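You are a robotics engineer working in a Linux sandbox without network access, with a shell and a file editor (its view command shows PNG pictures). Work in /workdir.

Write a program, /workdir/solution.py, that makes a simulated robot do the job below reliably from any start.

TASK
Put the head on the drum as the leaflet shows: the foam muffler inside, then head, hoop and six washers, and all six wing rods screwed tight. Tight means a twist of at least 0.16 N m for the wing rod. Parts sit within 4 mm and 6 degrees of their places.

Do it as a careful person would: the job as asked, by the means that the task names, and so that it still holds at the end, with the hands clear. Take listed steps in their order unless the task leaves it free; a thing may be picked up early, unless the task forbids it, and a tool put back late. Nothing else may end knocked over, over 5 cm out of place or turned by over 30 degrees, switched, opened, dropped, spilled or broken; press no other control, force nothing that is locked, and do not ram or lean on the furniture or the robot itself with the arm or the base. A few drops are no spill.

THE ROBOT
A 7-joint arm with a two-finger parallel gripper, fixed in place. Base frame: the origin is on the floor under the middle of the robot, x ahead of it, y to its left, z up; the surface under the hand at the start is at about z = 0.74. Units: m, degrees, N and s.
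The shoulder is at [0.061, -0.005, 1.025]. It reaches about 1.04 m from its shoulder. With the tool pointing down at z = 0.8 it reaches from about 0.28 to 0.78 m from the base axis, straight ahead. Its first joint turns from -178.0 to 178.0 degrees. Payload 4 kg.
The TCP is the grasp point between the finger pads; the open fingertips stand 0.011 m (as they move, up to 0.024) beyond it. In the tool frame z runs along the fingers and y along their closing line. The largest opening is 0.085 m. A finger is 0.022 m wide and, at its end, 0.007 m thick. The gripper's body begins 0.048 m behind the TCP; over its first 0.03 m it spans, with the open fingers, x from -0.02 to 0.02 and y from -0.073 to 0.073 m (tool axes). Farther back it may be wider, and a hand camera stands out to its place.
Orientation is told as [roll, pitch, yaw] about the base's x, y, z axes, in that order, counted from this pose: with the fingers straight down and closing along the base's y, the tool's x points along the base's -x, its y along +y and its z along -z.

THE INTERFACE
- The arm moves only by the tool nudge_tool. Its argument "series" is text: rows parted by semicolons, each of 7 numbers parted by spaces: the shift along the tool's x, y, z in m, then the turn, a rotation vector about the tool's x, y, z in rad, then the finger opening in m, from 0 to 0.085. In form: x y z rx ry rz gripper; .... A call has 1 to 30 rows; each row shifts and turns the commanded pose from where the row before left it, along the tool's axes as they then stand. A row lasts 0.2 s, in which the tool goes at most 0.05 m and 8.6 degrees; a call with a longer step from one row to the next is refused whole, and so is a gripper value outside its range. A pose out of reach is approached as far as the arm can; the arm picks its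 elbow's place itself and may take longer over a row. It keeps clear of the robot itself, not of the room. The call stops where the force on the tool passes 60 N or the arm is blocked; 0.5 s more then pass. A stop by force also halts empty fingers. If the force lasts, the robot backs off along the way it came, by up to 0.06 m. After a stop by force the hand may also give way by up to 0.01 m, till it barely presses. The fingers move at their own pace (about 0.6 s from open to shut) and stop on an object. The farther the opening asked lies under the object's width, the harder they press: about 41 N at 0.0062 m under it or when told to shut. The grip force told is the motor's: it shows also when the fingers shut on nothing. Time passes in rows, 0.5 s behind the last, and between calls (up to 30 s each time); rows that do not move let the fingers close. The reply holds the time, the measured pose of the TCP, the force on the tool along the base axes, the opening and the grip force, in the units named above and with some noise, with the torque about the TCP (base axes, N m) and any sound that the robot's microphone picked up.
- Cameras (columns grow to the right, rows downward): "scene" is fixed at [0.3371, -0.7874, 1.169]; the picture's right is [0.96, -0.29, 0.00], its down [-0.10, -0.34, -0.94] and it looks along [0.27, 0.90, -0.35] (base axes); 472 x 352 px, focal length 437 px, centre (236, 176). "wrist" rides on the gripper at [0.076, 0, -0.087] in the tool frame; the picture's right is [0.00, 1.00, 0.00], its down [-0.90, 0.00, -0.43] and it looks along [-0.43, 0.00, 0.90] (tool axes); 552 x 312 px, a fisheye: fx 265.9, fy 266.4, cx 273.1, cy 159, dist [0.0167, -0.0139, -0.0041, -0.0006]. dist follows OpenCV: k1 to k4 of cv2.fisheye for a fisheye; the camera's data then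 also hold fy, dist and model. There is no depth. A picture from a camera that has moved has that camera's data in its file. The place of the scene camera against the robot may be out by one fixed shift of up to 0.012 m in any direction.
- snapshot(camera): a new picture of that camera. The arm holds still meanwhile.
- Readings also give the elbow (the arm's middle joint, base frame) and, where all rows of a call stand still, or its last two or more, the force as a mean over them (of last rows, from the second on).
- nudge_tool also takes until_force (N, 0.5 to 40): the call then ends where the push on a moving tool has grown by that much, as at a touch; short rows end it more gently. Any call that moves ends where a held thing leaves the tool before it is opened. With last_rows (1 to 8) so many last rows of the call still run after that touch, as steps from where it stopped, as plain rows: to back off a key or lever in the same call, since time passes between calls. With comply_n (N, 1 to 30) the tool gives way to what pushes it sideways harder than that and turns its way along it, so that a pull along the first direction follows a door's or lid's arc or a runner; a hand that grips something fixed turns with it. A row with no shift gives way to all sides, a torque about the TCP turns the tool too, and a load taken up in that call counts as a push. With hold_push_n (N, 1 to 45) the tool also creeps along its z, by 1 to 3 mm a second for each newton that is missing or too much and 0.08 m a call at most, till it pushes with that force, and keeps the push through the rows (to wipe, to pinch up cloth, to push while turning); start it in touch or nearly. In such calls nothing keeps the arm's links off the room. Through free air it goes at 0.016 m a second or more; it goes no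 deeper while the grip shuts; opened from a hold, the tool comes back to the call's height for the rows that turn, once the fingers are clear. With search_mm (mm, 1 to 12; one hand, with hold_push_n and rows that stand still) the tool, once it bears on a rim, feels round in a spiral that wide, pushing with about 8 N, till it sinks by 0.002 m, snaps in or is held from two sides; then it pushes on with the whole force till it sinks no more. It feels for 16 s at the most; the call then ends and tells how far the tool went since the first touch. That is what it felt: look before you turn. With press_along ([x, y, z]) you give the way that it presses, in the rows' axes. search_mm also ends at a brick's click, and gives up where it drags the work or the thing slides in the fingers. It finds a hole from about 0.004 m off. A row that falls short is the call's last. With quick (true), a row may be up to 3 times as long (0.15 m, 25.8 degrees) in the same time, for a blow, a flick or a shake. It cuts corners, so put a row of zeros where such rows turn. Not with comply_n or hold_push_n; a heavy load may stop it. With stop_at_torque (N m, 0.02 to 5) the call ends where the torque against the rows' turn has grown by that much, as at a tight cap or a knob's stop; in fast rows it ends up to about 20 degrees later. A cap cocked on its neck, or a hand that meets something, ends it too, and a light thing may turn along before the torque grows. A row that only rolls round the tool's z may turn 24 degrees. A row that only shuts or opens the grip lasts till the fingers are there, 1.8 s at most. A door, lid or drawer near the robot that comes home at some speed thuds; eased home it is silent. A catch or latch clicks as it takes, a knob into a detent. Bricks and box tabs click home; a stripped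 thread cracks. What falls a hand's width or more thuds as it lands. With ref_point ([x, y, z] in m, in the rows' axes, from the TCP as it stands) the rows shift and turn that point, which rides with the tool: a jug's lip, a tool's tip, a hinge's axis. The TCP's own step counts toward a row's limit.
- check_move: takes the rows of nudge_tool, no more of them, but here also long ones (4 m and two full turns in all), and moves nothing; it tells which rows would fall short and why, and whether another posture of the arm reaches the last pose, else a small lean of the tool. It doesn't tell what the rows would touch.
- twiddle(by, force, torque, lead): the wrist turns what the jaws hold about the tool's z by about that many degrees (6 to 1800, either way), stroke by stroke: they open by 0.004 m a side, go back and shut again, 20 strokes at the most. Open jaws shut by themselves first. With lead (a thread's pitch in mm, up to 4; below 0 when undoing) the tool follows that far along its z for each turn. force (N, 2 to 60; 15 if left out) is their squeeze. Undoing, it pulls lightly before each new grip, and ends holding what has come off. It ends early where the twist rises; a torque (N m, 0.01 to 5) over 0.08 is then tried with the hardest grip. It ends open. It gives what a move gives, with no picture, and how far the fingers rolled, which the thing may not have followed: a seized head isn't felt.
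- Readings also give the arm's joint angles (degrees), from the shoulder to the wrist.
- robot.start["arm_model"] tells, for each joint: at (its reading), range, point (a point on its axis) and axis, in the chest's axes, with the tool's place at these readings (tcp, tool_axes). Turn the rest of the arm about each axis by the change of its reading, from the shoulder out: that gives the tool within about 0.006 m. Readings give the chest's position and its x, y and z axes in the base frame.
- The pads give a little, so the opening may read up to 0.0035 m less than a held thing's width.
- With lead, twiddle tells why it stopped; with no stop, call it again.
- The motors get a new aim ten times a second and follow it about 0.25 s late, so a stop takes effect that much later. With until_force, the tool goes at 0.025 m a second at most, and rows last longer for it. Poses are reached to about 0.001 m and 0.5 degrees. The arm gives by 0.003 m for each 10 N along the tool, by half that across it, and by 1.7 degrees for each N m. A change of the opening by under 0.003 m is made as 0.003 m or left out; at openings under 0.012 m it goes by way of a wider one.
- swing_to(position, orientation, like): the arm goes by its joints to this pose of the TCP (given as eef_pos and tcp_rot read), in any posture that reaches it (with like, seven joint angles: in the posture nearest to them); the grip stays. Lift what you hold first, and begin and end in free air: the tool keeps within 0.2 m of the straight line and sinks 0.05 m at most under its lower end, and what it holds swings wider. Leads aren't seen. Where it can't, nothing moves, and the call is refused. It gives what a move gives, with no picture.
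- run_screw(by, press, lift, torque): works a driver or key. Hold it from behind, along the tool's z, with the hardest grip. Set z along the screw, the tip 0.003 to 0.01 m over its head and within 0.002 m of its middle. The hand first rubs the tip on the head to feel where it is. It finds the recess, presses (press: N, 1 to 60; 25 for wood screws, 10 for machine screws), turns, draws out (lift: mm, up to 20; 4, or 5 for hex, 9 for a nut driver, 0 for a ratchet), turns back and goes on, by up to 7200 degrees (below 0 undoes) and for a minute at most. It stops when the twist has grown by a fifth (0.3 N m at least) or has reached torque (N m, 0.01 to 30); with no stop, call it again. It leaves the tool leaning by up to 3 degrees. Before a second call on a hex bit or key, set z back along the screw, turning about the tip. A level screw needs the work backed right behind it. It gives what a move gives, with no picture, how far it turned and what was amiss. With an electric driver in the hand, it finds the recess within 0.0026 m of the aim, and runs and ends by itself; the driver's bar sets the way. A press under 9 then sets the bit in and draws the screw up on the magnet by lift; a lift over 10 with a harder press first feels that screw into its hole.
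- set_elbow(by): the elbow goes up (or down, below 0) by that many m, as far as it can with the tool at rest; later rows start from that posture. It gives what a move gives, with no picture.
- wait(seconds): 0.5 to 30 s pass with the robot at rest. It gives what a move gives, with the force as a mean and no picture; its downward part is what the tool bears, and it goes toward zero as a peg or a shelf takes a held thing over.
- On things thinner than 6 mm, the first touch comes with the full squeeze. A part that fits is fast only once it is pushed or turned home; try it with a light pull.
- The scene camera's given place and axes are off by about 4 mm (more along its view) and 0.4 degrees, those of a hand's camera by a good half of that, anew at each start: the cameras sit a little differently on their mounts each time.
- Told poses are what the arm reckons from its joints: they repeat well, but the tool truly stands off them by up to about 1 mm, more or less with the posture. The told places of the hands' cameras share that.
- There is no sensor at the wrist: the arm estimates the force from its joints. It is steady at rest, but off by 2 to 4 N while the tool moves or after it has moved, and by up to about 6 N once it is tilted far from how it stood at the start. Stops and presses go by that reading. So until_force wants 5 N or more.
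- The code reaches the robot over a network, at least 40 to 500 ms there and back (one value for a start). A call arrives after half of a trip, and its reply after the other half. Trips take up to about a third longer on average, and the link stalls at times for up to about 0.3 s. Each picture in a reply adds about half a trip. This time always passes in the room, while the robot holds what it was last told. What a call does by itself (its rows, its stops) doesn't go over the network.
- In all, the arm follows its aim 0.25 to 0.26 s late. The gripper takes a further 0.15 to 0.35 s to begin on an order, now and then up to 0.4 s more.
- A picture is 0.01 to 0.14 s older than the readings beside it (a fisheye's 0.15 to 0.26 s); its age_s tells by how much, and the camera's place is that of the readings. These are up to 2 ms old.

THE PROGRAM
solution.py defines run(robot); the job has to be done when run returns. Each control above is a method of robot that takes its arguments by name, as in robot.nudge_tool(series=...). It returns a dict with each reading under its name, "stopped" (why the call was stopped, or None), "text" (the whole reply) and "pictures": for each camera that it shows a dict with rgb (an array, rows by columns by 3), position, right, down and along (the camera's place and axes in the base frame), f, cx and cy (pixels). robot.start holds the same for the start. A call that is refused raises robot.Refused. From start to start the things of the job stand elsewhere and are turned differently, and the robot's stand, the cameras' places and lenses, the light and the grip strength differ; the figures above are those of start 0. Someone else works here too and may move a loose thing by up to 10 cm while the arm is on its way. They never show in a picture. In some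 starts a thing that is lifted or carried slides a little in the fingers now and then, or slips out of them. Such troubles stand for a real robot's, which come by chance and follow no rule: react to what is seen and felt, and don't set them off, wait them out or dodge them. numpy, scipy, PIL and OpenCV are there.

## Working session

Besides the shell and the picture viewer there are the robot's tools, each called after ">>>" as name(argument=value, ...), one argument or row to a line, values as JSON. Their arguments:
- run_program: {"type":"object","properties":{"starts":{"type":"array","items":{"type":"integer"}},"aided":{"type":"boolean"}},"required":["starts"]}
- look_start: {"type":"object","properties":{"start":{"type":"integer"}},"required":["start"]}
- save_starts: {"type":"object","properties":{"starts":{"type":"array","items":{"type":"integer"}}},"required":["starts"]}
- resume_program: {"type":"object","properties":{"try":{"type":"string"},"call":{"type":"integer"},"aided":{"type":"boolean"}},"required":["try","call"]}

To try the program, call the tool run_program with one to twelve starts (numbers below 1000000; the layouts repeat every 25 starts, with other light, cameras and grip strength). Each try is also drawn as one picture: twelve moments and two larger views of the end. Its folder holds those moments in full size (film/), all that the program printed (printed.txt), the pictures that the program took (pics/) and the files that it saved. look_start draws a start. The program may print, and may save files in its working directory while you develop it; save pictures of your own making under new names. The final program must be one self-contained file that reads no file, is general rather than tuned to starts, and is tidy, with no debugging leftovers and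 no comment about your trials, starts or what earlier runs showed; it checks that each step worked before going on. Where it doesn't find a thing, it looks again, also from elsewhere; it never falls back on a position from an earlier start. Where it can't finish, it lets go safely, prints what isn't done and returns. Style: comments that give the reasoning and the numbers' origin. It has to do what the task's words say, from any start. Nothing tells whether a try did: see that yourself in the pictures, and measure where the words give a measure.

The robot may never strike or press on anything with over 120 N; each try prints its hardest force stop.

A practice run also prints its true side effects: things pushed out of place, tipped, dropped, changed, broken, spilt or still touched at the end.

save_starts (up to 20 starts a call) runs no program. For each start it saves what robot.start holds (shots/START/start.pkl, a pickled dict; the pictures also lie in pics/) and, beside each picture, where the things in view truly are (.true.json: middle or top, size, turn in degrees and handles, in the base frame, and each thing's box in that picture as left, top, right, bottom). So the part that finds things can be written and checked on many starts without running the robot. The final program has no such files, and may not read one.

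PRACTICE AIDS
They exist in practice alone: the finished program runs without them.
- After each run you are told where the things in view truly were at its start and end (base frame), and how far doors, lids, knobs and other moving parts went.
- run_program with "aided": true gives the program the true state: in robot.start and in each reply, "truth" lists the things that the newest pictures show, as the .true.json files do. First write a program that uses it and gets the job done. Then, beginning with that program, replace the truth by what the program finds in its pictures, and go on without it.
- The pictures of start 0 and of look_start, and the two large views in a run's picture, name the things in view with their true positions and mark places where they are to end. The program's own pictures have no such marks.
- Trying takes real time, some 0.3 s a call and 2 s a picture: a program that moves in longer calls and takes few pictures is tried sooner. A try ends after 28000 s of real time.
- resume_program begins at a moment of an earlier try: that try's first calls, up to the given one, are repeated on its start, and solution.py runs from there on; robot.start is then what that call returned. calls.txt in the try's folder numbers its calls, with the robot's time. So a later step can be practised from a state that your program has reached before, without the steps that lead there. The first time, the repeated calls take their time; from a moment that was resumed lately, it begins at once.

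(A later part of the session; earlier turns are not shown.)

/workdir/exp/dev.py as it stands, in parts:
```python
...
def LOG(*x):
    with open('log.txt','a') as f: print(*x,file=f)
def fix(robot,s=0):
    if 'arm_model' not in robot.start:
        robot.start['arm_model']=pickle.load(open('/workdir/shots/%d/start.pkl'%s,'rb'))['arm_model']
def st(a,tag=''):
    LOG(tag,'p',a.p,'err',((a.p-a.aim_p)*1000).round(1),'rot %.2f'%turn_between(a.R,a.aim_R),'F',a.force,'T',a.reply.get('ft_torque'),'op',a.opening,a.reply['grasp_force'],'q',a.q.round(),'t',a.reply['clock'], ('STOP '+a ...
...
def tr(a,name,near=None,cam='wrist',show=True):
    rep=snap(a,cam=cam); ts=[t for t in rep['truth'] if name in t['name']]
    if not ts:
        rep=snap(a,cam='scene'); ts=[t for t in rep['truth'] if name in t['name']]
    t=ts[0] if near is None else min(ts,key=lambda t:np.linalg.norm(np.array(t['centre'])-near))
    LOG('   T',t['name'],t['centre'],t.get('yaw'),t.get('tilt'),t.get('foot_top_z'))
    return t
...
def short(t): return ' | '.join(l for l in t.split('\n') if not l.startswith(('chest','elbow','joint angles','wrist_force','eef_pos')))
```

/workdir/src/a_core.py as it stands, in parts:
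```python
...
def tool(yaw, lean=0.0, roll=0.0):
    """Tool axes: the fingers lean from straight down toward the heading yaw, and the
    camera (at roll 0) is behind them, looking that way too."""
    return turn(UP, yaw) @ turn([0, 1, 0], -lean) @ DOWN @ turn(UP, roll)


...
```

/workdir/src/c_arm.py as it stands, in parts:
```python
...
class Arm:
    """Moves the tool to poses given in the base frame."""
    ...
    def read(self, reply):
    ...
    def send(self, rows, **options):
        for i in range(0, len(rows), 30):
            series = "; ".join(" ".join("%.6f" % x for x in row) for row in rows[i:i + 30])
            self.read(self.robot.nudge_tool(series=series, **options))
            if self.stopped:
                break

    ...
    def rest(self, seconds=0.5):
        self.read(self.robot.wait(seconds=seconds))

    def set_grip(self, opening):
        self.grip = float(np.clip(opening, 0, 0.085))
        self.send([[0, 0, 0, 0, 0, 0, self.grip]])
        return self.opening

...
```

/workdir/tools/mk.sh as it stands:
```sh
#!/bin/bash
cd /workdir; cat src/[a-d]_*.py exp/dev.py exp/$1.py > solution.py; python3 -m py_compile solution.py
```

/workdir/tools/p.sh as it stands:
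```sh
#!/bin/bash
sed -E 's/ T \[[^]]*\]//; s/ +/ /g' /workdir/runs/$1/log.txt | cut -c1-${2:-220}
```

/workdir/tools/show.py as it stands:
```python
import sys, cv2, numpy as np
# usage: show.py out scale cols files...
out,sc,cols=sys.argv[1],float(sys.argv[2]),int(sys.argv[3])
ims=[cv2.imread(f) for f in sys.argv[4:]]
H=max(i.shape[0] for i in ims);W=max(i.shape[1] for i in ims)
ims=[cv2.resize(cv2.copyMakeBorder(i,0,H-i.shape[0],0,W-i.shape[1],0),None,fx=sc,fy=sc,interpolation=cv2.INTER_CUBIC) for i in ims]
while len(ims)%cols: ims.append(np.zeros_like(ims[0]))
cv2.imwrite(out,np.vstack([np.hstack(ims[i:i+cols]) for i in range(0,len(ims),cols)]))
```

```bash
cd /workdir; for s in 0 25 50 75; do echo == $s; tools/p.sh 016_start$s 170 | grep -v '^travel' | sed -E 's/ q \[[^]]*\]//; s/ rot [0-9.]+//; s/ t [0-9.]+//; s/ STOP.*/ STOP/'; done
```

```text
== 0
VAR 0.021 0.002 1
muff 0.048 0.783 (0.0477, 2.0) (0.0477, 1.9) [ 0. 0. -0.0124] 0 None
muff 0.044 0.783 (0.0441, 6.8) (0.0435, 4.8) [-0.0002 -0.0001 -0.0133] 0 None
muff 0.04 0.783 (0.042, 5.5) (0.042, 5.8) [ 0.0001 0. -0.012 ] 0 None
muff 0.046 0.773 (0.0448, 3.4) (0.0448, 4.0) [ 0.0002 0.0001 -0.0028] 0 None
muffler p [ 0.507 -0.0697 0.7836] err [0. 0.3 0.6] F [-0.6 -0.4 0.8] op 0.0456 3.5 
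pull p [0.501 0.0659 0.8161] err [5.2 0.9 0. ] F [ 6.6 0.4 -0.7] op 0.016 41.1 
 T drum head [0.629, 0.065, 0.824] -118.0 0 [0.817, 0.83]
wall p [ 0.6426 -0.1775 0.7878] err [-0.1 0.4 0.4] F [-0.7 0.7 -0.1] op 0.0072 41.2 
 T drum hoop [0.734, -0.23, 0.906] -90.0 1 [0.887, 0.924]
 T drum hoop [0.734, -0.23, 0.904] -90.0 3 [0.88, 0.927]
rel [ 0.0913 -0.0522 -0.0234]
down p [0.5412 0.1171 0.8592] err [0.9 1.4 1.4] F [0.7 1.7 0.8] op 0.0072 41.1 
 T drum hoop [0.633, 0.064, 0.835] -90.0 3 [0.812, 0.858]
back p [0.5358 0.1193 0.8577] err [-0.1 1.1 -0.1] F [-0.2 1.6 -3.6] op 0.0072 40.3 
 T drum hoop [0.628, 0.066, 0.834] -90.0 3 [0.811, 0.857]
down p [0.5367 0.1195 0.8552] err [0. 0. 0.] F [ 0.4 0.4 -2.1] op 0.0072 40.6 STOP
 T drum hoop [0.628, 0.067, 0.832] -90.0 2 [0.812, 0.853]
 T drum hoop [0.628, 0.067, 0.829] -90.0 0 [0.814, 0.844]
 T drum head [0.629, 0.065, 0.824] -118.0 0 [0.817, 0.83]
 T drum shell [0.629, 0.065, 0.791] -90.0 0 [0.754, 0.829]
 p [0.5073 0.0669 0.8604] err [ 0.3 -0.1 -0.5] F [-0.3 1.2 -0.9] op 0.016 20.0 
 T sleeve washer [0.507, 0.067, 0.837] -90.0 0 [0.832, 0.843]
washer down p [0.5072 0.0669 0.8563] err [ 0.2 -0.1 0.9] F [0.4 0.1 1. ] op 0.016 19.6 
 T sleeve washer [0.507, 0.067, 0.833] -90.0 1 [0.827, 0.839]
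 T sleeve washer [0.507, 0.066, 0.831] -91.0 0 [0.825, 0.837]
rod p [0.5659 0.2817 0.8335] err [-0.1 -0.3 0. ] F [-0.4 0.7 0.1] op 0.0068 40.3 
 T wing rod [0.567, 0.282, 0.84] 0.0 0 [0.807, 0.872]
 p [0.5071 0.0658 0.9171] err [ 0.1 -0.2 -0.4] F [-0.4 0.1 -0.3] op 0.0068 40.7 
 T wing rod [0.507, 0.066, 0.873] -90.0 0 [0.841, 0.906]
 p [0.5083 0.0653 0.8909] err [ 0.8 -0.2 -0.6] F [-1.1 -0.7 -0.6] op 0.0068 40.5 
 T wing rod [0.508, 0.065, 0.847] -90.0 0 [0.815, 0.879]
 T sleeve washer [0.508, 0.065, 0.831] -91.0 0 [0.825, 0.837]
rod down p [0.5086 0.0656 0.8853] err [0. 0. 0.] F [-0.4 0.7 0.4] op 0.0068 40.6 STOP
 T wing rod [0.508, 0.065, 0.841] -90.0 0 [0.809, 0.874]
tip at 0.808834793135324
== 25
VAR 0.016 0.002 1
muff 0.048 0.783 (0.0493, 1.5) (0.0493, 1.2) [-0.0014 0.0006 -0.0121] 0 None
muff 0.044 0.783 (0.0451, 4.5) (0.0451, 3.4) [-0.0003 0.0013 -0.013 ] 0 None
muff 0.04 0.783 (0.0423, 6.0) (0.042, 5.5) [-0.0008 0.0002 -0.0129] 0 None
muff 0.046 0.773 (0.0469, 2.6) (0.0469, 2.5) [-0.0011 0.0004 -0.0024] 0 None
muffler p [ 0.5072 -0.0697 0.7833] err [0.2 0.3 0.3] F [-1.1 -0.1 2.3] op 0.0469 3.8 
pull p [0.5002 0.0668 0.8156] err [ 4.4 1.8 -0.5] F [ 8.3 2. -0.5] op 0.0161 32.0 
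 T drum head [0.628, 0.067, 0.824] -118.0 0 [0.817, 0.83]
wall p [ 0.6423 -0.1775 0.7923] err [-0.4 0.4 -0.1] F [-0.2 0.2 1.5] op 0.0028 26.8 
 T drum hoop [0.733, -0.228, 0.905] -89.0 2 [0.883, 0.926]
 T drum hoop [0.733, -0.228, 0.903] -89.0 3 [0.88, 0.926]
rel [ 0.0903 -0.0502 -0.0294]
down p [0.5404 0.1164 0.8627] err [ 0.1 0.8 -1.1] F [-0.4 0.1 -1.1] op 0.0032 28.0 
 T drum hoop [0.63, 0.066, 0.834] -89.0 3 [0.811, 0.858]
back p [0.5361 0.1189 0.8631] err [ 0.2 0.8 -0.7] F [ 0.3 -0.6 -3. ] op 0.0032 27.6 
 T drum hoop [0.626, 0.068, 0.835] -89.0 3 [0.812, 0.858]
down p [0.5358 0.1193 0.8548] err [0. 0. 0.] F [-0.3 0.3 -0.3] op 0.0028 27.3 STOP
 T drum hoop [0.626, 0.069, 0.83] -89.0 1 [0.813, 0.847]
 T drum hoop [0.626, 0.069, 0.829] -89.0 0 [0.814, 0.844]
 T drum head [0.628, 0.068, 0.824] -118.0 0 [0.817, 0.83]
 T drum shell [0.628, 0.066, 0.791] -91.0 0 [0.754, 0.829]
 p [0.5052 0.0663 0.8608] err [ 0.2 -0.6 -0.1] F [1.5 0.5 0.6] op 0.0161 12.5 
 T sleeve washer [0.505, 0.067, 0.837] -90.0 3 [0.831, 0.844]
washer down p [0.5059 0.066 0.8551] err [ 0.9 -0.9 -0.3] F [ 0.3 -0.5 0.8] op 0.0161 12.4 
 T sleeve washer [0.505, 0.067, 0.831] -90.0 2 [0.825, 0.838]
 T sleeve washer [0.505, 0.067, 0.831] -90.0 0 [0.825, 0.837]
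rod p [0.5657 0.2812 0.8331] err [-0.3 -0.8 -0.4] F [ 0.2 -0.2 2.1] op 0.0066 31.6 
 T wing rod [0.567, 0.283, 0.84] 0.0 0 [0.808, 0.872]
 p [0.5048 0.0667 0.9175] err [-0.2 -0.3 0. ] F [-0.4 0.6 0.2] op 0.0073 32.1 
 T wing rod [0.505, 0.067, 0.871] -90.0 1 [0.838, 0.903]
 p [0.5056 0.0674 0.891 ] err [-0.4 -0.2 -0.5] F [ 0. -0.2 1.9] op 0.0073 31.5 
 T wing rod [0.505, 0.068, 0.844] -90.0 1 [0.812, 0.877]
 T sleeve washer [0.505, 0.068, 0.831] -86.0 0 [0.825, 0.837]
rod down p [0.507 0.0674 0.8883] err [0. 0. 0.] F [ 1.5 -1. 1.1] op 0.0073 32.0 STOP
 T wing rod [0.507, 0.067, 0.841] -90.0 0 [0.809, 0.874]
tip at 0.811834793135324
== 50
VAR 0.021 0.003 0
SWING plan [-9. 22. 0. 88. -0. 70. 29.] got [-8. 21. 1. 86. -0. 73. 29.]
muff 0.048 0.783 (0.0492, 2.3) (0.0488, 1.8) [ 0.0006 0.0008 -0.013 ] 0 None
muff 0.044 0.783 (0.0452, 3.5) (0.0452, 3.9) [-0.0006 0.0002 -0.0128] 0 None
muff 0.04 0.783 (0.0436, 7.0) (0.0416, 5.8) [ 0.0023 0.0006 -0.0419] 1 None
muff 0.046 0.773 (0.0404, 10.4) (0.0472, 2.1) [ 0.003 0.0007 -0.003 ] 0 None
muffler p [ 0.5069 -0.0706 0.783 ] err [-0.1 -0.6 0. ] F [ 2.5 -1.4 0.6] op 0.0464 4.1 
pull p [0.5003 0.0657 0.8155] err [ 4.5 0.7 -0.6] F [ 7.3 -0.6 -0.1] op 0.016 28.7 
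 T drum head [0.628, 0.067, 0.824] -118.0 0 [0.817, 0.83]
wall p [ 0.6422 -0.1777 0.7862] err [-0.5 0.2 -1.2] F [-1.2 -0.1 -0.5] op 0.0072 29.0 
 T drum hoop [0.735, -0.231, 0.906] -90.0 1 [0.887, 0.926]
 T drum hoop [0.734, -0.23, 0.904] -90.0 3 [0.879, 0.928]
rel [ 0.0913 -0.0522 -0.0234]
down p [0.5383 0.1188 0.8564] err [-1. 1.1 -1.4] F [ 0.6 -0.2 -2.2] op 0.0072 29.0 
 T drum hoop [0.63, 0.066, 0.834] -90.0 3 [0.811, 0.858]
back p [0.5343 0.1205 0.8563] err [ 0.2 -0.2 -1.5] F [ 2.8 -1.5 -2.9] op 0.0072 28.7 
 T drum hoop [0.626, 0.068, 0.834] -90.0 3 [0.811, 0.857]
down p [0.5344 0.1211 0.8547] err [0. 0. 0.] F [ 1.7 -1.5 -1.2] op 0.0072 28.0 STOP
 T drum hoop [0.626, 0.068, 0.833] -90.0 2 [0.811, 0.855]
 T drum hoop [0.627, 0.068, 0.829] -90.0 0 [0.814, 0.844]
 T drum head [0.628, 0.067, 0.824] -118.0 0 [0.817, 0.83]
 T drum shell [0.628, 0.066, 0.791] -90.0 0 [0.754, 0.829]
 p [0.5062 0.068 0.8611] err [ 0.2 -0. 0.2] F [ 1.4 0.1 -1.9] op 0.016 13.9 
 T sleeve washer [0.506, 0.068, 0.838] -90.0 0 [0.832, 0.844]
washer down p [0.5062 0.0679 0.8558] err [ 0.2 -0.1 0.4] F [ 2.4 0. -1.2] op 0.016 13.7 
 T sleeve washer [0.506, 0.068, 0.832] -90.0 0 [0.826, 0.838]
 T sleeve washer [0.506, 0.068, 0.831] -90.0 0 [0.825, 0.837]
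rod p [0.5664 0.2822 0.8328] err [0.4 0.2 0.3] F [ 1.5 -1.9 -0.4] op 0.032 28.5 
 T wing rod [0.566, 0.281, 0.839] 0.0 0 [0.807, 0.872]
 p [0.5058 0.0679 0.9169] err [-0.2 -0.1 0.4] F [-0.1 -0.2 0. ] op 0.032 28.9 
 T wing rod [0.506, 0.068, 0.873] 0.0 0 [0.841, 0.906]
 p [0.507 0.0673 0.8903] err [ 0.5 0.3 -0.2] F [-0.5 0.4 -1.2] op 0.032 29.3 
 T wing rod [0.507, 0.067, 0.847] 0.0 0 [0.815, 0.88]
 T sleeve washer [0.507, 0.067, 0.831] -85.0 0 [0.825, 0.837]
rod down p [0.5069 0.0668 0.8849] err [0. 0. 0.] F [-0.4 0.5 -1. ] op 0.032 28.9 STOP
 T wing rod [0.507, 0.066, 0.841] 0.0 0 [0.809, 0.874]
tip at 0.8093668238995897
== 75
VAR 0.016 0.003 0
muff 0.048 0.783 (0.0516, 0.0) (0.0483, 1.6) [ 0. -0.0014 -0.0132] 0 None
muff 0.044 0.783 (0.0456, 4.5) (0.0451, 3.3) [ 0.0001 -0.0011 -0.0131] 0 None
muff 0.04 0.783 (0.0421, 5.8) (0.0421, 5.8) [ 0.0004 -0.0007 -0.013 ] 0 None
muff 0.046 0.773 (0.0473, 1.8) (0.0467, 1.9) [ 0.0012 -0.0007 -0.0022] 0 None
muffler p [ 0.5071 -0.0701 0.7832] err [ 0.1 -0.1 0.2] F [ 0.8 0.1 -0.8] op 0.0456 2.7 
SWING plan [ 7. 28. -0. 79. 1. 63. -8.] got [ 7. 28. -1. 77. 2. 65. -8.]
pull p [0.5014 0.0642 0.8159] err [ 5.6 -0.8 -0.2] F [ 8.2 0.3 -1.1] op 0.0159 41.9 
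 T drum head [0.628, 0.064, 0.824] -118.0 0 [0.817, 0.83]
wall p [ 0.6425 -0.1777 0.7918] err [-0.2 0.2 -0.6] F [-1.7 1. 0.7] op 0.0027 37.0 
 T drum hoop [0.734, -0.229, 0.905] -90.0 2 [0.885, 0.925]
 T drum hoop [0.733, -0.229, 0.904] -90.0 3 [0.881, 0.927]
rel [ 0.0903 -0.0512 -0.0284]
down p [0.5415 0.1142 0.8638] err [1.2 0.5 1. ] F [-1.9 0.5 2. ] op 0.0027 37.7 
 T drum hoop [0.633, 0.062, 0.838] -90.0 1 [0.819, 0.858]
back p [0.5362 0.1171 0.8613] err [ 1.1 0.4 -1.5] F [-0.7 -0.6 -4.4] op 0.0032 37.7 
 T drum hoop [0.627, 0.065, 0.834] -90.0 3 [0.811, 0.857]
down p [0.5357 0.117 0.8544] err [0. 0. 0.] F [-0.9 -0.5 -2.3] op 0.0027 36.9 STOP
 T drum hoop [0.627, 0.065, 0.83] -90.0 1 [0.813, 0.847]
 T drum hoop [0.627, 0.065, 0.829] -90.0 0 [0.814, 0.844]
 T drum head [0.628, 0.065, 0.824] -117.0 0 [0.817, 0.83]
 T drum shell [0.629, 0.064, 0.791] -90.0 0 [0.754, 0.829]
 p [0.5061 0.0649 0.8605] err [ 0.1 -0.1 -0.4] F [ 0.2 -0.1 -0.8] op 0.0159 15.5 
 T sleeve washer [0.507, 0.065, 0.837] -90.0 1 [0.831, 0.843]
washer down p [0.5064 0.0648 0.8556] err [ 0.4 -0.2 0.2] F [ 0.3 -0.1 0.4] op 0.0159 16.9 
 T sleeve washer [0.507, 0.065, 0.832] -90.0 1 [0.826, 0.838]
 T sleeve washer [0.507, 0.065, 0.831] -91.0 0 [0.825, 0.837]
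rod p [0.5671 0.2812 0.8326] err [ 1.1 -0.8 0.1] F [-0.1 0.6 -1.1] op 0.0321 41.9 
 T wing rod [0.567, 0.283, 0.84] 0.0 2 [0.807, 0.873]
 p [0.5072 0.0648 0.9165] err [ 0.2 -0.2 -0. ] F [-0.5 1.3 -0.5] op 0.0321 41.9 
 T wing rod [0.508, 0.065, 0.874] 0.0 2 [0.841, 0.907]
 p [0.5079 0.0639 0.8908] err [ 0.4 -0.6 0.3] F [-1. 0.6 -1. ] op 0.0321 41.6 
 T wing rod [0.508, 0.064, 0.848] 0.0 2 [0.815, 0.881]
 T sleeve washer [0.507, 0.064, 0.831] -85.0 1 [0.825, 0.837]
rod down p [0.5069 0.0636 0.8841] err [0. 0. 0.] F [-3.7 0.2 1.5] op 0.0321 42.0 STOP
 T wing rod [0.508, 0.064, 0.841] 0.0 0 [0.809, 0.874]
tip at 0.8085668238995897
```

```bash
cd /workdir; cat > exp/e11.py <<'E'
def run(robot):
    fix(robot); a=Arm(robot); a.grip=0
    for i in range(5):
        r=a.read(robot.twiddle(by=720,lead=0.8,torque=0.2,force=15)); LOG(short(r['text'])); st(a); tr(a,'rod',a.p)
    tr(a,'washer',a.p); tr(a,'hoop')
E
tools/mk.sh e11; tail -3 runs/016_start50/calls.txt
```

```text
121 160.8 s snapshot
122 162.4 s nudge_tool
123 162.5 s snapshot
```

>>> resume_program(
  try="016_start50",
  call=122,
  aided=true,
)

```text
start 50: the program ran to its end; ended at 380 s after 12 calls; force stops 0; side effects: none; picture: runs/017_start50/film.png
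truly, at the start (base frame, m): drum head middle [0.73, 0.36, 0.794], turned -90.0 degrees; foam muffler middle [0.507, -0.07, 0.77], turned 41.0 degrees; sleeve washer middle [0.566, -0.115, 0.773], turned -90.0 degrees; drum hoop middle [0.733, -0.23, 0.769], turned -90.0 degrees; sleeve washer middle [0.566, -0.16, 0.773], turned -90.0 degrees; sleeve washer middle [0.566, -0.25, 0.773], turned -90.0 degrees; sleeve washer middle [0.566, -0.205, 0.773], turned -90.0 degrees; sleeve washer middle [0.566, -0.295, 0.773], turned -90.0 degrees; sleeve washer middle [0.566, -0.34, 0.773], turned -90.0 degrees; wing rod middle [0.507, 0.319, 0.747], turned -74.0 degrees; wing rod middle [0.488, 0.46, 0.747], turned 39.0 degrees; wing rod middle [0.46, 0.469, 0.75], turned 120.0 degrees; wing rod middle [0.527, 0.202, 0.748], turned 19.0 degrees; wing rod middle [0.543, 0.356, 0.772], turned -91.0 degrees; wing rod middle [0.566, 0.282, 0.79], turned 0.0 degrees; drum work board middle [0.708, 0.065, 0.769], turned -90.0 degrees
truly, at the end (base frame, m): drum head middle [0.628, 0.067, 0.824], turned -118.0 degrees; sleeve washer middle [0.566, -0.115, 0.773], turned -90.0 degrees; drum hoop middle [0.628, 0.068, 0.829], turned -90.0 degrees; sleeve washer middle [0.566, -0.16, 0.773], turned -90.0 degrees; sleeve washer middle [0.566, -0.25, 0.773], turned -90.0 degrees; sleeve washer middle [0.507, 0.067, 0.831], turned -85.0 degrees; sleeve washer middle [0.566, -0.295, 0.773], turned -90.0 degrees; sleeve washer middle [0.566, -0.34, 0.773], turned -90.0 degrees; wing rod middle [0.507, 0.319, 0.747], turned -74.0 degrees; wing rod middle [0.488, 0.46, 0.747], turned 39.0 degrees; wing rod middle [0.46, 0.469, 0.75], turned 120.0 degrees; wing rod middle [0.527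, 0.202, 0.747], turned 18.0 degrees; wing rod middle [0.542, 0.355, 0.771], turned -92.0 degrees; wing rod middle [0.507, 0.067, 0.835], turned 0.0 degrees; drum shell middle [0.628, 0.066, 0.791], turned -90.0 degrees; drum work board middle [0.708, 0.065, 0.769], turned -90.0 degrees
```

```bash
cd /workdir; tools/p.sh 017_start50 500
```

```text
clock: 222.4 | tcp_rot: [-0.6, 0.2, 90.1] | mean force: [0.95, 0.4, -2.03] | ft_torque: [0.0, 0.12, 0.14] | opening: 0.048 | grasp_force: 0.0 | fingers rolled: 720.0 | strokes: 6
 p [0.5068 0.066 0.8841] err [-0.2 -0.8 -0.8] rot 0.49 F [ 0.9 0.4 -2.1] op 0.048 0.0 q [ 27. 31. 28. 101. -17. 52. -82.] t 222.4 
 T wing rod [0.507, 0.066, 0.839] 0.0 0 [0.807, 0.872]
clock: 283.6 | tcp_rot: [-1.3, -0.2, 89.3] | mean force: [2.81, -0.41, -0.93] | ft_torque: [-0.04, 0.49, 0.26] | opening: 0.048 | grasp_force: 0.1 | fingers rolled: 720.0 | strokes: 6
 p [0.5063 0.0658 0.883 ] err [-0.7 -1. -1.9] rot 1.50 F [ 2.8 -0.4 -0.9] op 0.048 0.1 q [ 26. 30. 26. 102. -16. 51. -84.] t 283.6 
 T wing rod [0.507, 0.066, 0.837] -1.0 0 [0.805, 0.87]
clock: 355.6 | tcp_rot: [-0.2, 1.5, 170.5] | mean force: [0.66, -1.06, -0.94] | ft_torque: [-0.01, 0.06, 0.82] | opening: 0.0104 | grasp_force: 29.1 | fingers rolled: 684.0 | strokes: 6 | stopped: the grip shut on nothing
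 p [0.5059 0.0663 0.8798] err [-1.1 -0.5 -5.1] rot 80.21 F [ 0.2 -0.5 -1. ] op 0.0104 29.1 q [ 11. 29. 4. 102. -2. 48. -16.] t 355.6 STOP the grip shut on nothing 
 T wing rod [0.507, 0.066, 0.835] 0.0 0 [0.803, 0.868]
clock: 367.0 | tcp_rot: [-0.4, 1.8, 166.5] | mean force: [0.69, -1.26, 0.5] | ft_torque: [0.24, 0.17, 0.14] | opening: 0.0164 | grasp_force: 0.0 | fingers rolled: 2.0 | strokes: 2 | stopped: the twist at the wrist rose to the torque asked for
 p [0.5054 0.0665 0.8797] err [-1.6 -0.3 -5.2] rot 76.22 F [ 1. -1.1 0.5] op 0.0164 0.0 q [ 12. 29. 5. 102. -3. 48. -19.] t 367.0 STOP the twist at the wrist rose to the torque asked for 
 T wing rod [0.507, 0.067, 0.835] 0.0 0 [0.803, 0.868]
clock: 379.2 | tcp_rot: [-0.4, 2.0, 166.0] | mean force: [0.25, -0.63, -0.36] | ft_torque: [0.06, 0.14, 0.03] | opening: 0.0164 | grasp_force: 0.0 | fingers rolled: 2.0 | strokes: 2 | stopped: the twist at the wrist rose to the torque asked for
 p [0.505 0.0666 0.8796] err [-2. -0.2 -5.3] rot 75.73 F [ 0.3 -0.7 -0.2] op 0.0164 0.0 q [ 12. 28. 5. 102. -3. 47. -20.] t 379.2 STOP the twist at the wrist rose to the torque asked for 
 T wing rod [0.507, 0.067, 0.835] 0.0 0 [0.803, 0.868]
 T sleeve washer [0.507, 0.067, 0.831] -85.0 0 [0.825, 0.837]
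 T drum hoop [0.628, 0.068, 0.829] -90.0 0 [0.814, 0.844]
```

```bash
cd /workdir; cat > exp/e13.py <<'E'
def run(robot):
    fix(robot); a=Arm(robot); a.grip=0; st(a)
    def roll(deg,grip,dz=0,per=22.5):
        n=int(np.ceil(abs(deg)/per)); return [[0,0,dz/n,0,0,np.radians(deg)/n,grip]]*n
    def still(g): return [[0,0,0,0,0,0,g]]
    a.send(roll(60,0)); st(a,'first')
    for i in range(10):
        a.send(still(0.042)+roll(-180,0.042)+still(0.042)+still(0)); o=a.opening
        a.send(roll(180,0,0.0005),stop_at_torque=0.2); st(a,'stroke %d %s'%(i,o))
        if a.stopped: break
    tr(a,'rod',a.p)
    for j in range(3):
        a.send(still(0.042)+roll(-180,0.042)+still(0.042)+still(0)); a.rest(); st(a,'regrip')
        for i in range(12):
            a.send(roll(15,0,0.00004,per=5)+still(0)*2); LOG(j,i,'yaw %.1f'%a.reply['tcp_rot'][2],a.reply['ft_torque'],a.opening,a.force,a.stopped,a.reply.get('sound'))
            if a.reply['ft_torque'][2]>0.9 or a.opening>0.012: break
        else: continue
        break
    tr(a,'rod',a.p); a.set_grip(0.042); a.rest(); st(a); tr(a,'rod',a.p); tr(a,'washer',a.p); tr(a,'hoop'); tr(a,'shell')
E
tools/mk.sh e13; tail -3 runs/016_start0/calls.txt
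```

```text
119 161.9 s snapshot
120 163.8 s nudge_tool
121 163.9 s snapshot
```

>>> resume_program(
  try="016_start0",
  call=120,
  aided=true,
)

```text
start 0: the program ran to its end; ended at 255 s after 53 calls; force stops 0; side effects: none; picture: runs/018_start0/film.png
truly, at the start (base frame, m): drum head middle [0.73, 0.36, 0.794], turned -90.0 degrees; foam muffler middle [0.507, -0.07, 0.77], turned 41.0 degrees; sleeve washer middle [0.566, -0.115, 0.773], turned -90.0 degrees; drum hoop middle [0.733, -0.23, 0.769], turned -90.0 degrees; sleeve washer middle [0.566, -0.16, 0.773], turned -90.0 degrees; sleeve washer middle [0.566, -0.25, 0.773], turned -90.0 degrees; sleeve washer middle [0.566, -0.205, 0.773], turned -90.0 degrees; sleeve washer middle [0.566, -0.295, 0.773], turned -90.0 degrees; sleeve washer middle [0.566, -0.34, 0.773], turned -90.0 degrees; wing rod middle [0.507, 0.319, 0.747], turned -74.0 degrees; wing rod middle [0.488, 0.46, 0.747], turned 39.0 degrees; wing rod middle [0.46, 0.469, 0.75], turned 120.0 degrees; wing rod middle [0.527, 0.202, 0.748], turned 19.0 degrees; wing rod middle [0.543, 0.356, 0.772], turned -91.0 degrees; wing rod middle [0.566, 0.282, 0.79], turned 0.0 degrees; drum shell middle [0.743, 0.065, 0.791], turned -90.0 degrees
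truly, at the end (base frame, m): drum head middle [0.628, 0.065, 0.824], turned -118.0 degrees; sleeve washer middle [0.566, -0.115, 0.773], turned -90.0 degrees; drum hoop middle [0.628, 0.066, 0.829], turned -90.0 degrees; sleeve washer middle [0.566, -0.16, 0.773], turned -90.0 degrees; sleeve washer middle [0.566, -0.25, 0.773], turned -90.0 degrees; sleeve washer middle [0.508, 0.065, 0.831], turned -91.0 degrees; sleeve washer middle [0.566, -0.295, 0.773], turned -90.0 degrees; sleeve washer middle [0.566, -0.34, 0.773], turned -90.0 degrees; wing rod middle [0.507, 0.319, 0.747], turned -74.0 degrees; wing rod middle [0.488, 0.46, 0.747], turned 39.0 degrees; wing rod middle [0.46, 0.469, 0.75], turned 120.0 degrees; wing rod middle [0.527, 0.202, 0.747], turned 18.0 degrees; wing rod middle [0.542, 0.356, 0.771], turned -92.0 degrees; wing rod middle [0.508, 0.065, 0.84], turned -32.0 degrees; drum shell middle [0.629, 0.065, 0.791], turned -90.0 degrees; drum work board middle [0.708, 0.065, 0.769], turned -90.0 degrees
```

```bash
cd /workdir; d=$(ls -d runs/0* | tail -1); echo $d; sed -E 's/ +/ /g; s/ err \[[^]]*\] rot [0-9.]+//' $d/log.txt | cut -c1-230
```

```text
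runs/018_start0
 p [0.5085 0.0659 0.8852] F [-0.4 0.7 0.4] T [-0.13, -0.14, -0.01] op 0.0068 40.8 q [ 29. 32. 31. 100. -19. 54. -80.] t 163.8 STOP stopped in row 6: the force on the tool changed by as much as was asked; the commanded pos 
first p [0.5085 0.0656 0.885 ] F [ 0.3 0.2 -1.2] T [-0.06, -0.1, 0.09] op 0.0068 40.7 q [ 50. 48. 74. 101. -49. 71. -113.] t 165.1 
stroke 0 0.0072 p [0.5083 0.0657 0.8849] F [ 0.7 0. -1.8] T [-0.12, 0.01, -0.02] op 0.0068 40.2 q [ -3. 31. -17. 99. 11. 52. -50.] t 171.6 STOP stopped in row 4: the torque grew by the amount asked; the commanded pose is now the m
 T wing rod [0.508, 0.065, 0.841] 148.0 0 [0.809, 0.873]
regrip p [0.508 0.0658 0.8848] F [-0.2 1.2 -0.9] T [-0.11, -0.14, -0.12] op 0.0068 40.7 q [-32. 53. -75. 98. 54. 73. 93.] t 178.3 
0 0 yaw -46.8 [-0.18, -0.12, -0.09] 0.0068 [-0.8 0.7 -0.7] None None
0 1 yaw -61.6 [-0.06, -0.15, -0.11] 0.0068 [-0.9 -0.7 -0.5] None None
0 2 yaw -76.6 [-0.08, -0.02, -0.09] 0.0068 [-0.4 0. 0. ] None None
0 3 yaw -91.6 [-0.19, -0.04, -0.07] 0.0068 [-0.1 1.1 -0.6] None None
0 4 yaw -106.5 [-0.1, 0.08, -0.11] 0.0068 [ 0.4 0.7 -1.3] None None
0 5 yaw -121.7 [-0.19, 0.3, -0.03] 0.0068 [ 1.6 0.1 -1.1] None None
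0 6 yaw -136.6 [0.13, 0.03, -0.14] 0.0068 [ 1.2 -1.5 -0.2] None None
0 7 yaw -151.7 [-0.06, 0.01, -0.09] 0.0068 [ 3.1 -0.6 0.4] None None
0 8 yaw -166.9 [-0.08, 0.03, -0.03] 0.0068 [ 3. 0.1 -0.7] None None
0 9 yaw 178.2 [-0.01, 0.23, 0.03] 0.0068 [ 3.5 -0.4 -0.3] None None
0 10 yaw 163.2 [-0.23, 0.07, 0.03] 0.0068 [4.3 0. 0.4] None None
0 11 yaw 148.3 [0.11, -0.08, 0.02] 0.0068 [ 2.8 -0.8 0.1] None None
regrip p [0.5082 0.0654 0.8847] F [-0.2 0.3 -1.7] T [-0.28, -0.05, 0.08] op 0.0068 40.6 q [-33. 63. -87. 98. 63. 84. 86.] t 204.5 
1 0 yaw -46.8 [-0.07, 0.12, -0.1] 0.0068 [0.1 0.2 0.2] None None
1 1 yaw -61.4 [-0.12, 0.13, -0.05] 0.0068 [ 0.5 -0.1 -0.2] None None
1 2 yaw -76.8 [-0.06, -0.15, 0.13] 0.0068 [-0.9 -0.6 1.1] None None
1 3 yaw -91.6 [-0.25, 0.02, -0.01] 0.0068 [0.3 0.6 0.7] None None
1 4 yaw -106.5 [-0.16, -0.14, -0.12] 0.0068 [-0.5 0.2 -1.9] None None
1 5 yaw -121.7 [-0.15, 0.14, -0.08] 0.0068 [ 0.7 0.9 -0.4] None None
1 6 yaw -136.6 [-0.27, 0.24, 0.06] 0.0068 [ 2.2 -0.1 -0.4] None None
1 7 yaw -151.5 [-0.19, -0.03, -0.06] 0.0068 [ 0.6 0.5 -1.7] None None
1 8 yaw -166.8 [-0.1, 0.04, -0.08] 0.0068 [ 0.3 0.5 -1.3] None None
1 9 yaw 178.5 [-0.05, -0.11, -0.01] 0.0068 [-0.2 0.4 0.4] None None
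1 10 yaw 163.6 [0.04, 0.01, 0.0] 0.0068 [ 0.2 -0.3 0. ] None None
1 11 yaw 148.4 [-0.1, -0.06, 0.06] 0.0068 [ 0.2 0.6 -0.6] None None
regrip p [0.508 0.0655 0.8855] F [ 0.4 -0.3 2.3] T [0.17, -0.03, -0.01] op 0.0068 40.5 q [-33. 64. -88. 98. 64. 85. 86.] t 231.9 
2 0 yaw -46.7 [0.13, 0.18, -0.02] 0.0068 [ 1. -0.1 2.8] None None
2 1 yaw -61.8 [-0.04, -0.13, -0.19] 0.0068 [-0.6 0.5 2.7] None None
2 2 yaw -76.6 [0.21, -0.17, -0.04] 0.0068 [-1.1 -0.6 2.6] None None
2 3 yaw -91.7 [-0.22, -0.16, 0.12] 0.0068 [-0.7 0.7 2.1] None None
2 4 yaw -106.5 [-0.02, 0.05, 0.24] 0.0068 [0.1 0.2 2.6] None None
2 5 yaw -121.6 [-0.06, -0.06, 0.01] 0.0068 [0.3 0.7 3. ] None None
2 6 yaw -136.4 [0.02, -0.2, -0.07] 0.0068 [-0.9 -0.6 -0.4] None None
2 7 yaw -151.7 [-0.35, 0.05, -0.1] 0.0068 [ 0.1 0.7 -1. ] None None
2 8 yaw -166.4 [-0.13, 0.01, -0.1] 0.0068 [-0.1 0.1 -1.5] None None
2 9 yaw 178.5 [-0.07, 0.09, -0.08] 0.0068 [ 0.4 0.9 -1.7] None None
2 10 yaw 163.3 [-0.17, 0.12, 0.01] 0.0068 [ 1. 0.4 -0.7] None None
2 11 yaw 148.4 [-0.15, -0.02, 0.13] 0.0068 [-0.2 0.7 -0.6] None None
 T wing rod [0.508, 0.065, 0.84] -32.0 0 [0.807, 0.872]
 p [0.5081 0.0655 0.8851] F [-0.2 0.6 -0.7] T [-0.13, 0.0, 0.1] op 0.042 0.0 q [-23. 40. -50. 98. 35. 59. -71.] t 253.8 
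 T wing rod [0.508, 0.065, 0.84] -32.0 0 [0.807, 0.872]
 T sleeve washer [0.508, 0.065, 0.831] -91.0 0 [0.825, 0.837]
 T drum hoop [0.628, 0.066, 0.829] -90.0 0 [0.814, 0.844]
 T drum shell [0.629, 0.065, 0.791] -90.0 0 [0.754, 0.829]
```

```bash
cd /workdir; cat > exp/e13.py <<'E'
def run(robot):
    fix(robot); a=Arm(robot); a.grip=0; st(a)
    def roll(deg,grip,dz=0,per=22.5):
        n=int(np.ceil(abs(deg)/per)); return [[0,0,dz/n,0,0,np.radians(deg)/n,grip]]*n
    def still(g): return [[0,0,0,0,0,0,g]]
    def tq(n=6):
        T=[]
        for i in range(n): a.rest(); T.append(a.reply['ft_torque'][2])
        return '%.2f +- %.2f'%(np.mean(T),np.std(T))
    for i in range(14):
        a.send(still(0.042)+roll(-180,0.042)+still(0.042)+still(0)); o=a.opening
        a.send(roll(180,0,0.0005),stop_at_torque=0.45); st(a,'stroke %d %s'%(i,o))
        if a.stopped: break
    LOG(a.stopped,'yaw %.1f'%a.reply['tcp_rot'][2],tq()); tr(a,'rod',a.p)
    for i in range(16):
        a.send(roll(3 if i<8 else 6,0,0.0,per=2)); s=a.reply.get('sound'); LOG(i,'yaw %.1f'%a.reply['tcp_rot'][2],tq(4),a.opening,a.reply['grasp_force'],a.force,a.stopped,s)
        if i%4==3: tr(a,'rod',a.p)
        if a.opening>0.02: break
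    a.set_grip(0.042); a.rest(); st(a); tr(a,'rod',a.p); tr(a,'washer',a.p); tr(a,'hoop'); tr(a,'shell')
E
tools/mk.sh e13; tail -3 runs/016_start0/calls.txt
```

```text
119 161.9 s snapshot
120 163.8 s nudge_tool
121 163.9 s snapshot
```

>>> resume_program(
  try="016_start0",
  call=120,
  aided=true,
)

```text
start 0: the program ran to its end; ended at 333 s after 91 calls; force stops 0; side effects: none; picture: runs/019_start0/film.png
truly, at the start (base frame, m): drum head middle [0.73, 0.36, 0.794], turned -90.0 degrees; foam muffler middle [0.507, -0.07, 0.77], turned 41.0 degrees; sleeve washer middle [0.566, -0.115, 0.773], turned -90.0 degrees; drum hoop middle [0.733, -0.23, 0.769], turned -90.0 degrees; sleeve washer middle [0.566, -0.16, 0.773], turned -90.0 degrees; sleeve washer middle [0.566, -0.25, 0.773], turned -90.0 degrees; sleeve washer middle [0.566, -0.205, 0.773], turned -90.0 degrees; sleeve washer middle [0.566, -0.295, 0.773], turned -90.0 degrees; sleeve washer middle [0.566, -0.34, 0.773], turned -90.0 degrees; wing rod middle [0.507, 0.319, 0.747], turned -74.0 degrees; wing rod middle [0.488, 0.46, 0.747], turned 39.0 degrees; wing rod middle [0.46, 0.469, 0.75], turned 120.0 degrees; wing rod middle [0.527, 0.202, 0.748], turned 19.0 degrees; wing rod middle [0.543, 0.356, 0.772], turned -91.0 degrees; wing rod middle [0.566, 0.282, 0.79], turned 0.0 degrees; drum shell middle [0.743, 0.065, 0.791], turned -90.0 degrees
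truly, at the end (base frame, m): drum head middle [0.627, 0.065, 0.824], turned -119.0 degrees; sleeve washer middle [0.566, -0.115, 0.773], turned -90.0 degrees; drum hoop middle [0.627, 0.066, 0.829], turned -91.0 degrees; sleeve washer middle [0.566, -0.16, 0.773], turned -90.0 degrees; sleeve washer middle [0.566, -0.25, 0.773], turned -90.0 degrees; sleeve washer middle [0.506, 0.068, 0.831], turned -92.0 degrees; sleeve washer middle [0.566, -0.295, 0.773], turned -90.0 degrees; sleeve washer middle [0.566, -0.34, 0.773], turned -90.0 degrees; wing rod middle [0.507, 0.319, 0.747], turned -74.0 degrees; wing rod middle [0.488, 0.46, 0.747], turned 39.0 degrees; wing rod middle [0.46, 0.469, 0.75], turned 120.0 degrees; wing rod middle [0.527, 0.202, 0.747], turned 18.0 degrees; wing rod middle [0.541, 0.355, 0.771], turned -92.0 degrees; wing rod middle [0.507, 0.068, 0.835], turned -92.0 degrees; drum shell middle [0.628, 0.064, 0.791], turned -92.0 degrees; drum work board middle [0.708, 0.065, 0.769], turned -90.0 degrees
```

```bash
cd /workdir; d=$(ls -d runs/0* | tail -1); echo $d; sed -E 's/ +/ /g; s/ err \[[^]]*\] rot [0-9.]+//' $d/log.txt | cut -c1-200
```

```text
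runs/019_start0
 p [0.5085 0.0659 0.8852] F [-0.4 0.7 0.4] T [-0.13, -0.14, -0.01] op 0.0068 40.8 q [ 29. 32. 31. 100. -19. 54. -80.] t 163.8 STOP stopped in row 6: the force on the tool changed by as much as was ask
stroke 0 0.0068 p [0.5083 0.0656 0.8845] F [-0.5 -0.5 -0.4] T [-0.24, 0.01, 0.03] op 0.0068 40.2 q [ 46. 41. 61. 101. -40. 63. -62.] t 171.8 
stroke 1 0.0068 p [0.5081 0.0661 0.8841] F [-2. 2.3 1.2] T [-0.19, -0.13, -0.09] op 0.0068 40.8 q [ 46. 41. 61. 101. -40. 63. -62.] t 179.4 
stroke 2 0.0072 p [0.508 0.0658 0.8827] F [-1.1 -0.8 -0.2] T [-0.13, 0.06, -0.13] op 0.0068 40.8 q [ 46. 41. 60. 101. -40. 63. -62.] t 187.2 
stroke 3 0.0068 p [0.5081 0.0666 0.883 ] F [-0.4 2.6 1.4] T [-0.29, 0.07, -0.09] op 0.0068 40.8 q [ 46. 41. 61. 101. -40. 63. -61.] t 194.9 
stroke 4 0.0068 p [0.5081 0.0662 0.8815] F [0.3 3.4 0.8] T [-0.02, 0.04, -0.04] op 0.0068 40.4 q [ 46. 41. 61. 101. -40. 63. -61.] t 203.7 
stroke 5 0.0068 p [0.5079 0.0666 0.8805] F [ 1.2 3.2 -0.3] T [0.09, -0.06, 0.03] op 0.0068 40.8 q [ 46. 41. 60. 101. -40. 62. -62.] t 211.8 
stroke 6 0.0068 p [0.5076 0.0662 0.8793] F [-3. 2.2 0.9] T [0.11, -0.12, 0.03] op 0.0068 40.6 q [ 46. 41. 61. 101. -41. 62. -61.] t 219.8 
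stroke 7 0.0068 p [0.5076 0.0647 0.8788] F [-2.4 -2.3 0. ] T [0.21, -0.05, -0.02] op 0.0068 40.4 q [ 46. 41. 61. 101. -40. 62. -61.] t 228.9 
stroke 8 0.0068 p [0.5076 0.0644 0.8781] F [-0.3 -2.9 -0.9] T [-0.03, 0.05, 0.16] op 0.0068 40.8 q [ 46. 42. 61. 101. -41. 62. -61.] t 237.8 
stroke 9 0.0068 p [0.5076 0.0649 0.8773] F [-0.5 -1.6 -0.6] T [-0.07, 0.07, -0.04] op 0.0068 40.7 q [ 46. 42. 61. 101. -41. 62. -61.] t 246.6 
stroke 10 0.0072 p [0.5075 0.0651 0.8765] F [-0.9 -0.9 0.4] T [0.11, -0.06, 0.17] op 0.0068 40.7 q [ 46. 42. 61. 101. -41. 62. -60.] t 254.6 
stroke 11 0.0068 p [0.5076 0.0652 0.8757] F [-1.6 -1.5 0.4] T [0.15, 0.15, -0.02] op 0.0072 40.5 q [ 46. 42. 61. 102. -41. 62. -60.] t 262.3 
stroke 12 0.0068 p [0.5069 0.0671 0.8757] F [-1.1 3.7 0.2] T [-0.1, 0.02, 0.49] op 0.0072 40.3 q [-31. 52. -72. 98. 53. 70. 34.] t 268.2 STOP stopped in row 2: the torque grew by the amount asked; the
stopped in row 2: the torque grew by the amount asked; the commanded pose is now the measured one yaw -91.5 0.46 +- 0.00
 T wing rod [0.507, 0.067, 0.835] -91.0 0 [0.803, 0.868]
0 yaw -93.4 0.89 +- 0.02 0.008 41.2 [-0.7 2.7 0.1] None None
1 yaw -96.4 0.90 +- 0.01 0.0091 40.6 [-0.7 3.4 0.2] None None
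2 yaw -99.4 0.89 +- 0.03 0.0101 41.4 [-1.1 2.4 -0.6] None None
3 yaw -102.2 1.04 +- 0.02 0.0112 40.7 [-1.3 2.1 1.2] None None
 T wing rod [0.507, 0.067, 0.835] -92.0 0 [0.803, 0.868]
4 yaw -105.3 0.98 +- 0.03 0.0123 41.0 [-1.3 3. 1.1] None None
5 yaw -108.1 1.18 +- 0.02 0.0137 40.9 [-1.2 3.2 0.4] None None
6 yaw -111.2 1.25 +- 0.03 0.0148 41.0 [-0.9 3.7 -0.4] None None
7 yaw -113.9 1.18 +- 0.02 0.016 40.1 [-2.2 4. 2.1] None None
 T wing rod [0.507, 0.068, 0.835] -92.0 0 [0.803, 0.868]
8 yaw -120.6 1.02 +- 0.01 0.0188 41.4 [-4.4 1.4 2.2] None None
9 yaw -126.6 0.92 +- 0.01 0.0203 41.3 [-2.9 0.5 0.1] None None
 p [0.5077 0.0655 0.8756] F [ 0.2 0.5 -1.2] T [-0.06, 0.16, -0.06] op 0.042 0.0 q [-29. 47. -63. 98. 46. 65. 3.] t 332.3 
 T wing rod [0.507, 0.068, 0.835] -92.0 0 [0.803, 0.868]
 T sleeve washer [0.506, 0.068, 0.831] -92.0 0 [0.825, 0.837]
 T drum hoop [0.627, 0.066, 0.829] -91.0 0 [0.814, 0.844]
 T drum shell [0.628, 0.064, 0.791] -92.0 0 [0.754, 0.829]
```

```bash
cd /workdir
python3 tools/show.py view/a.png 0.62 5 $(for s in $(seq 0 24); do echo shots/$s/pics/000_wrist.png; done)
```

```text
(no output)
```

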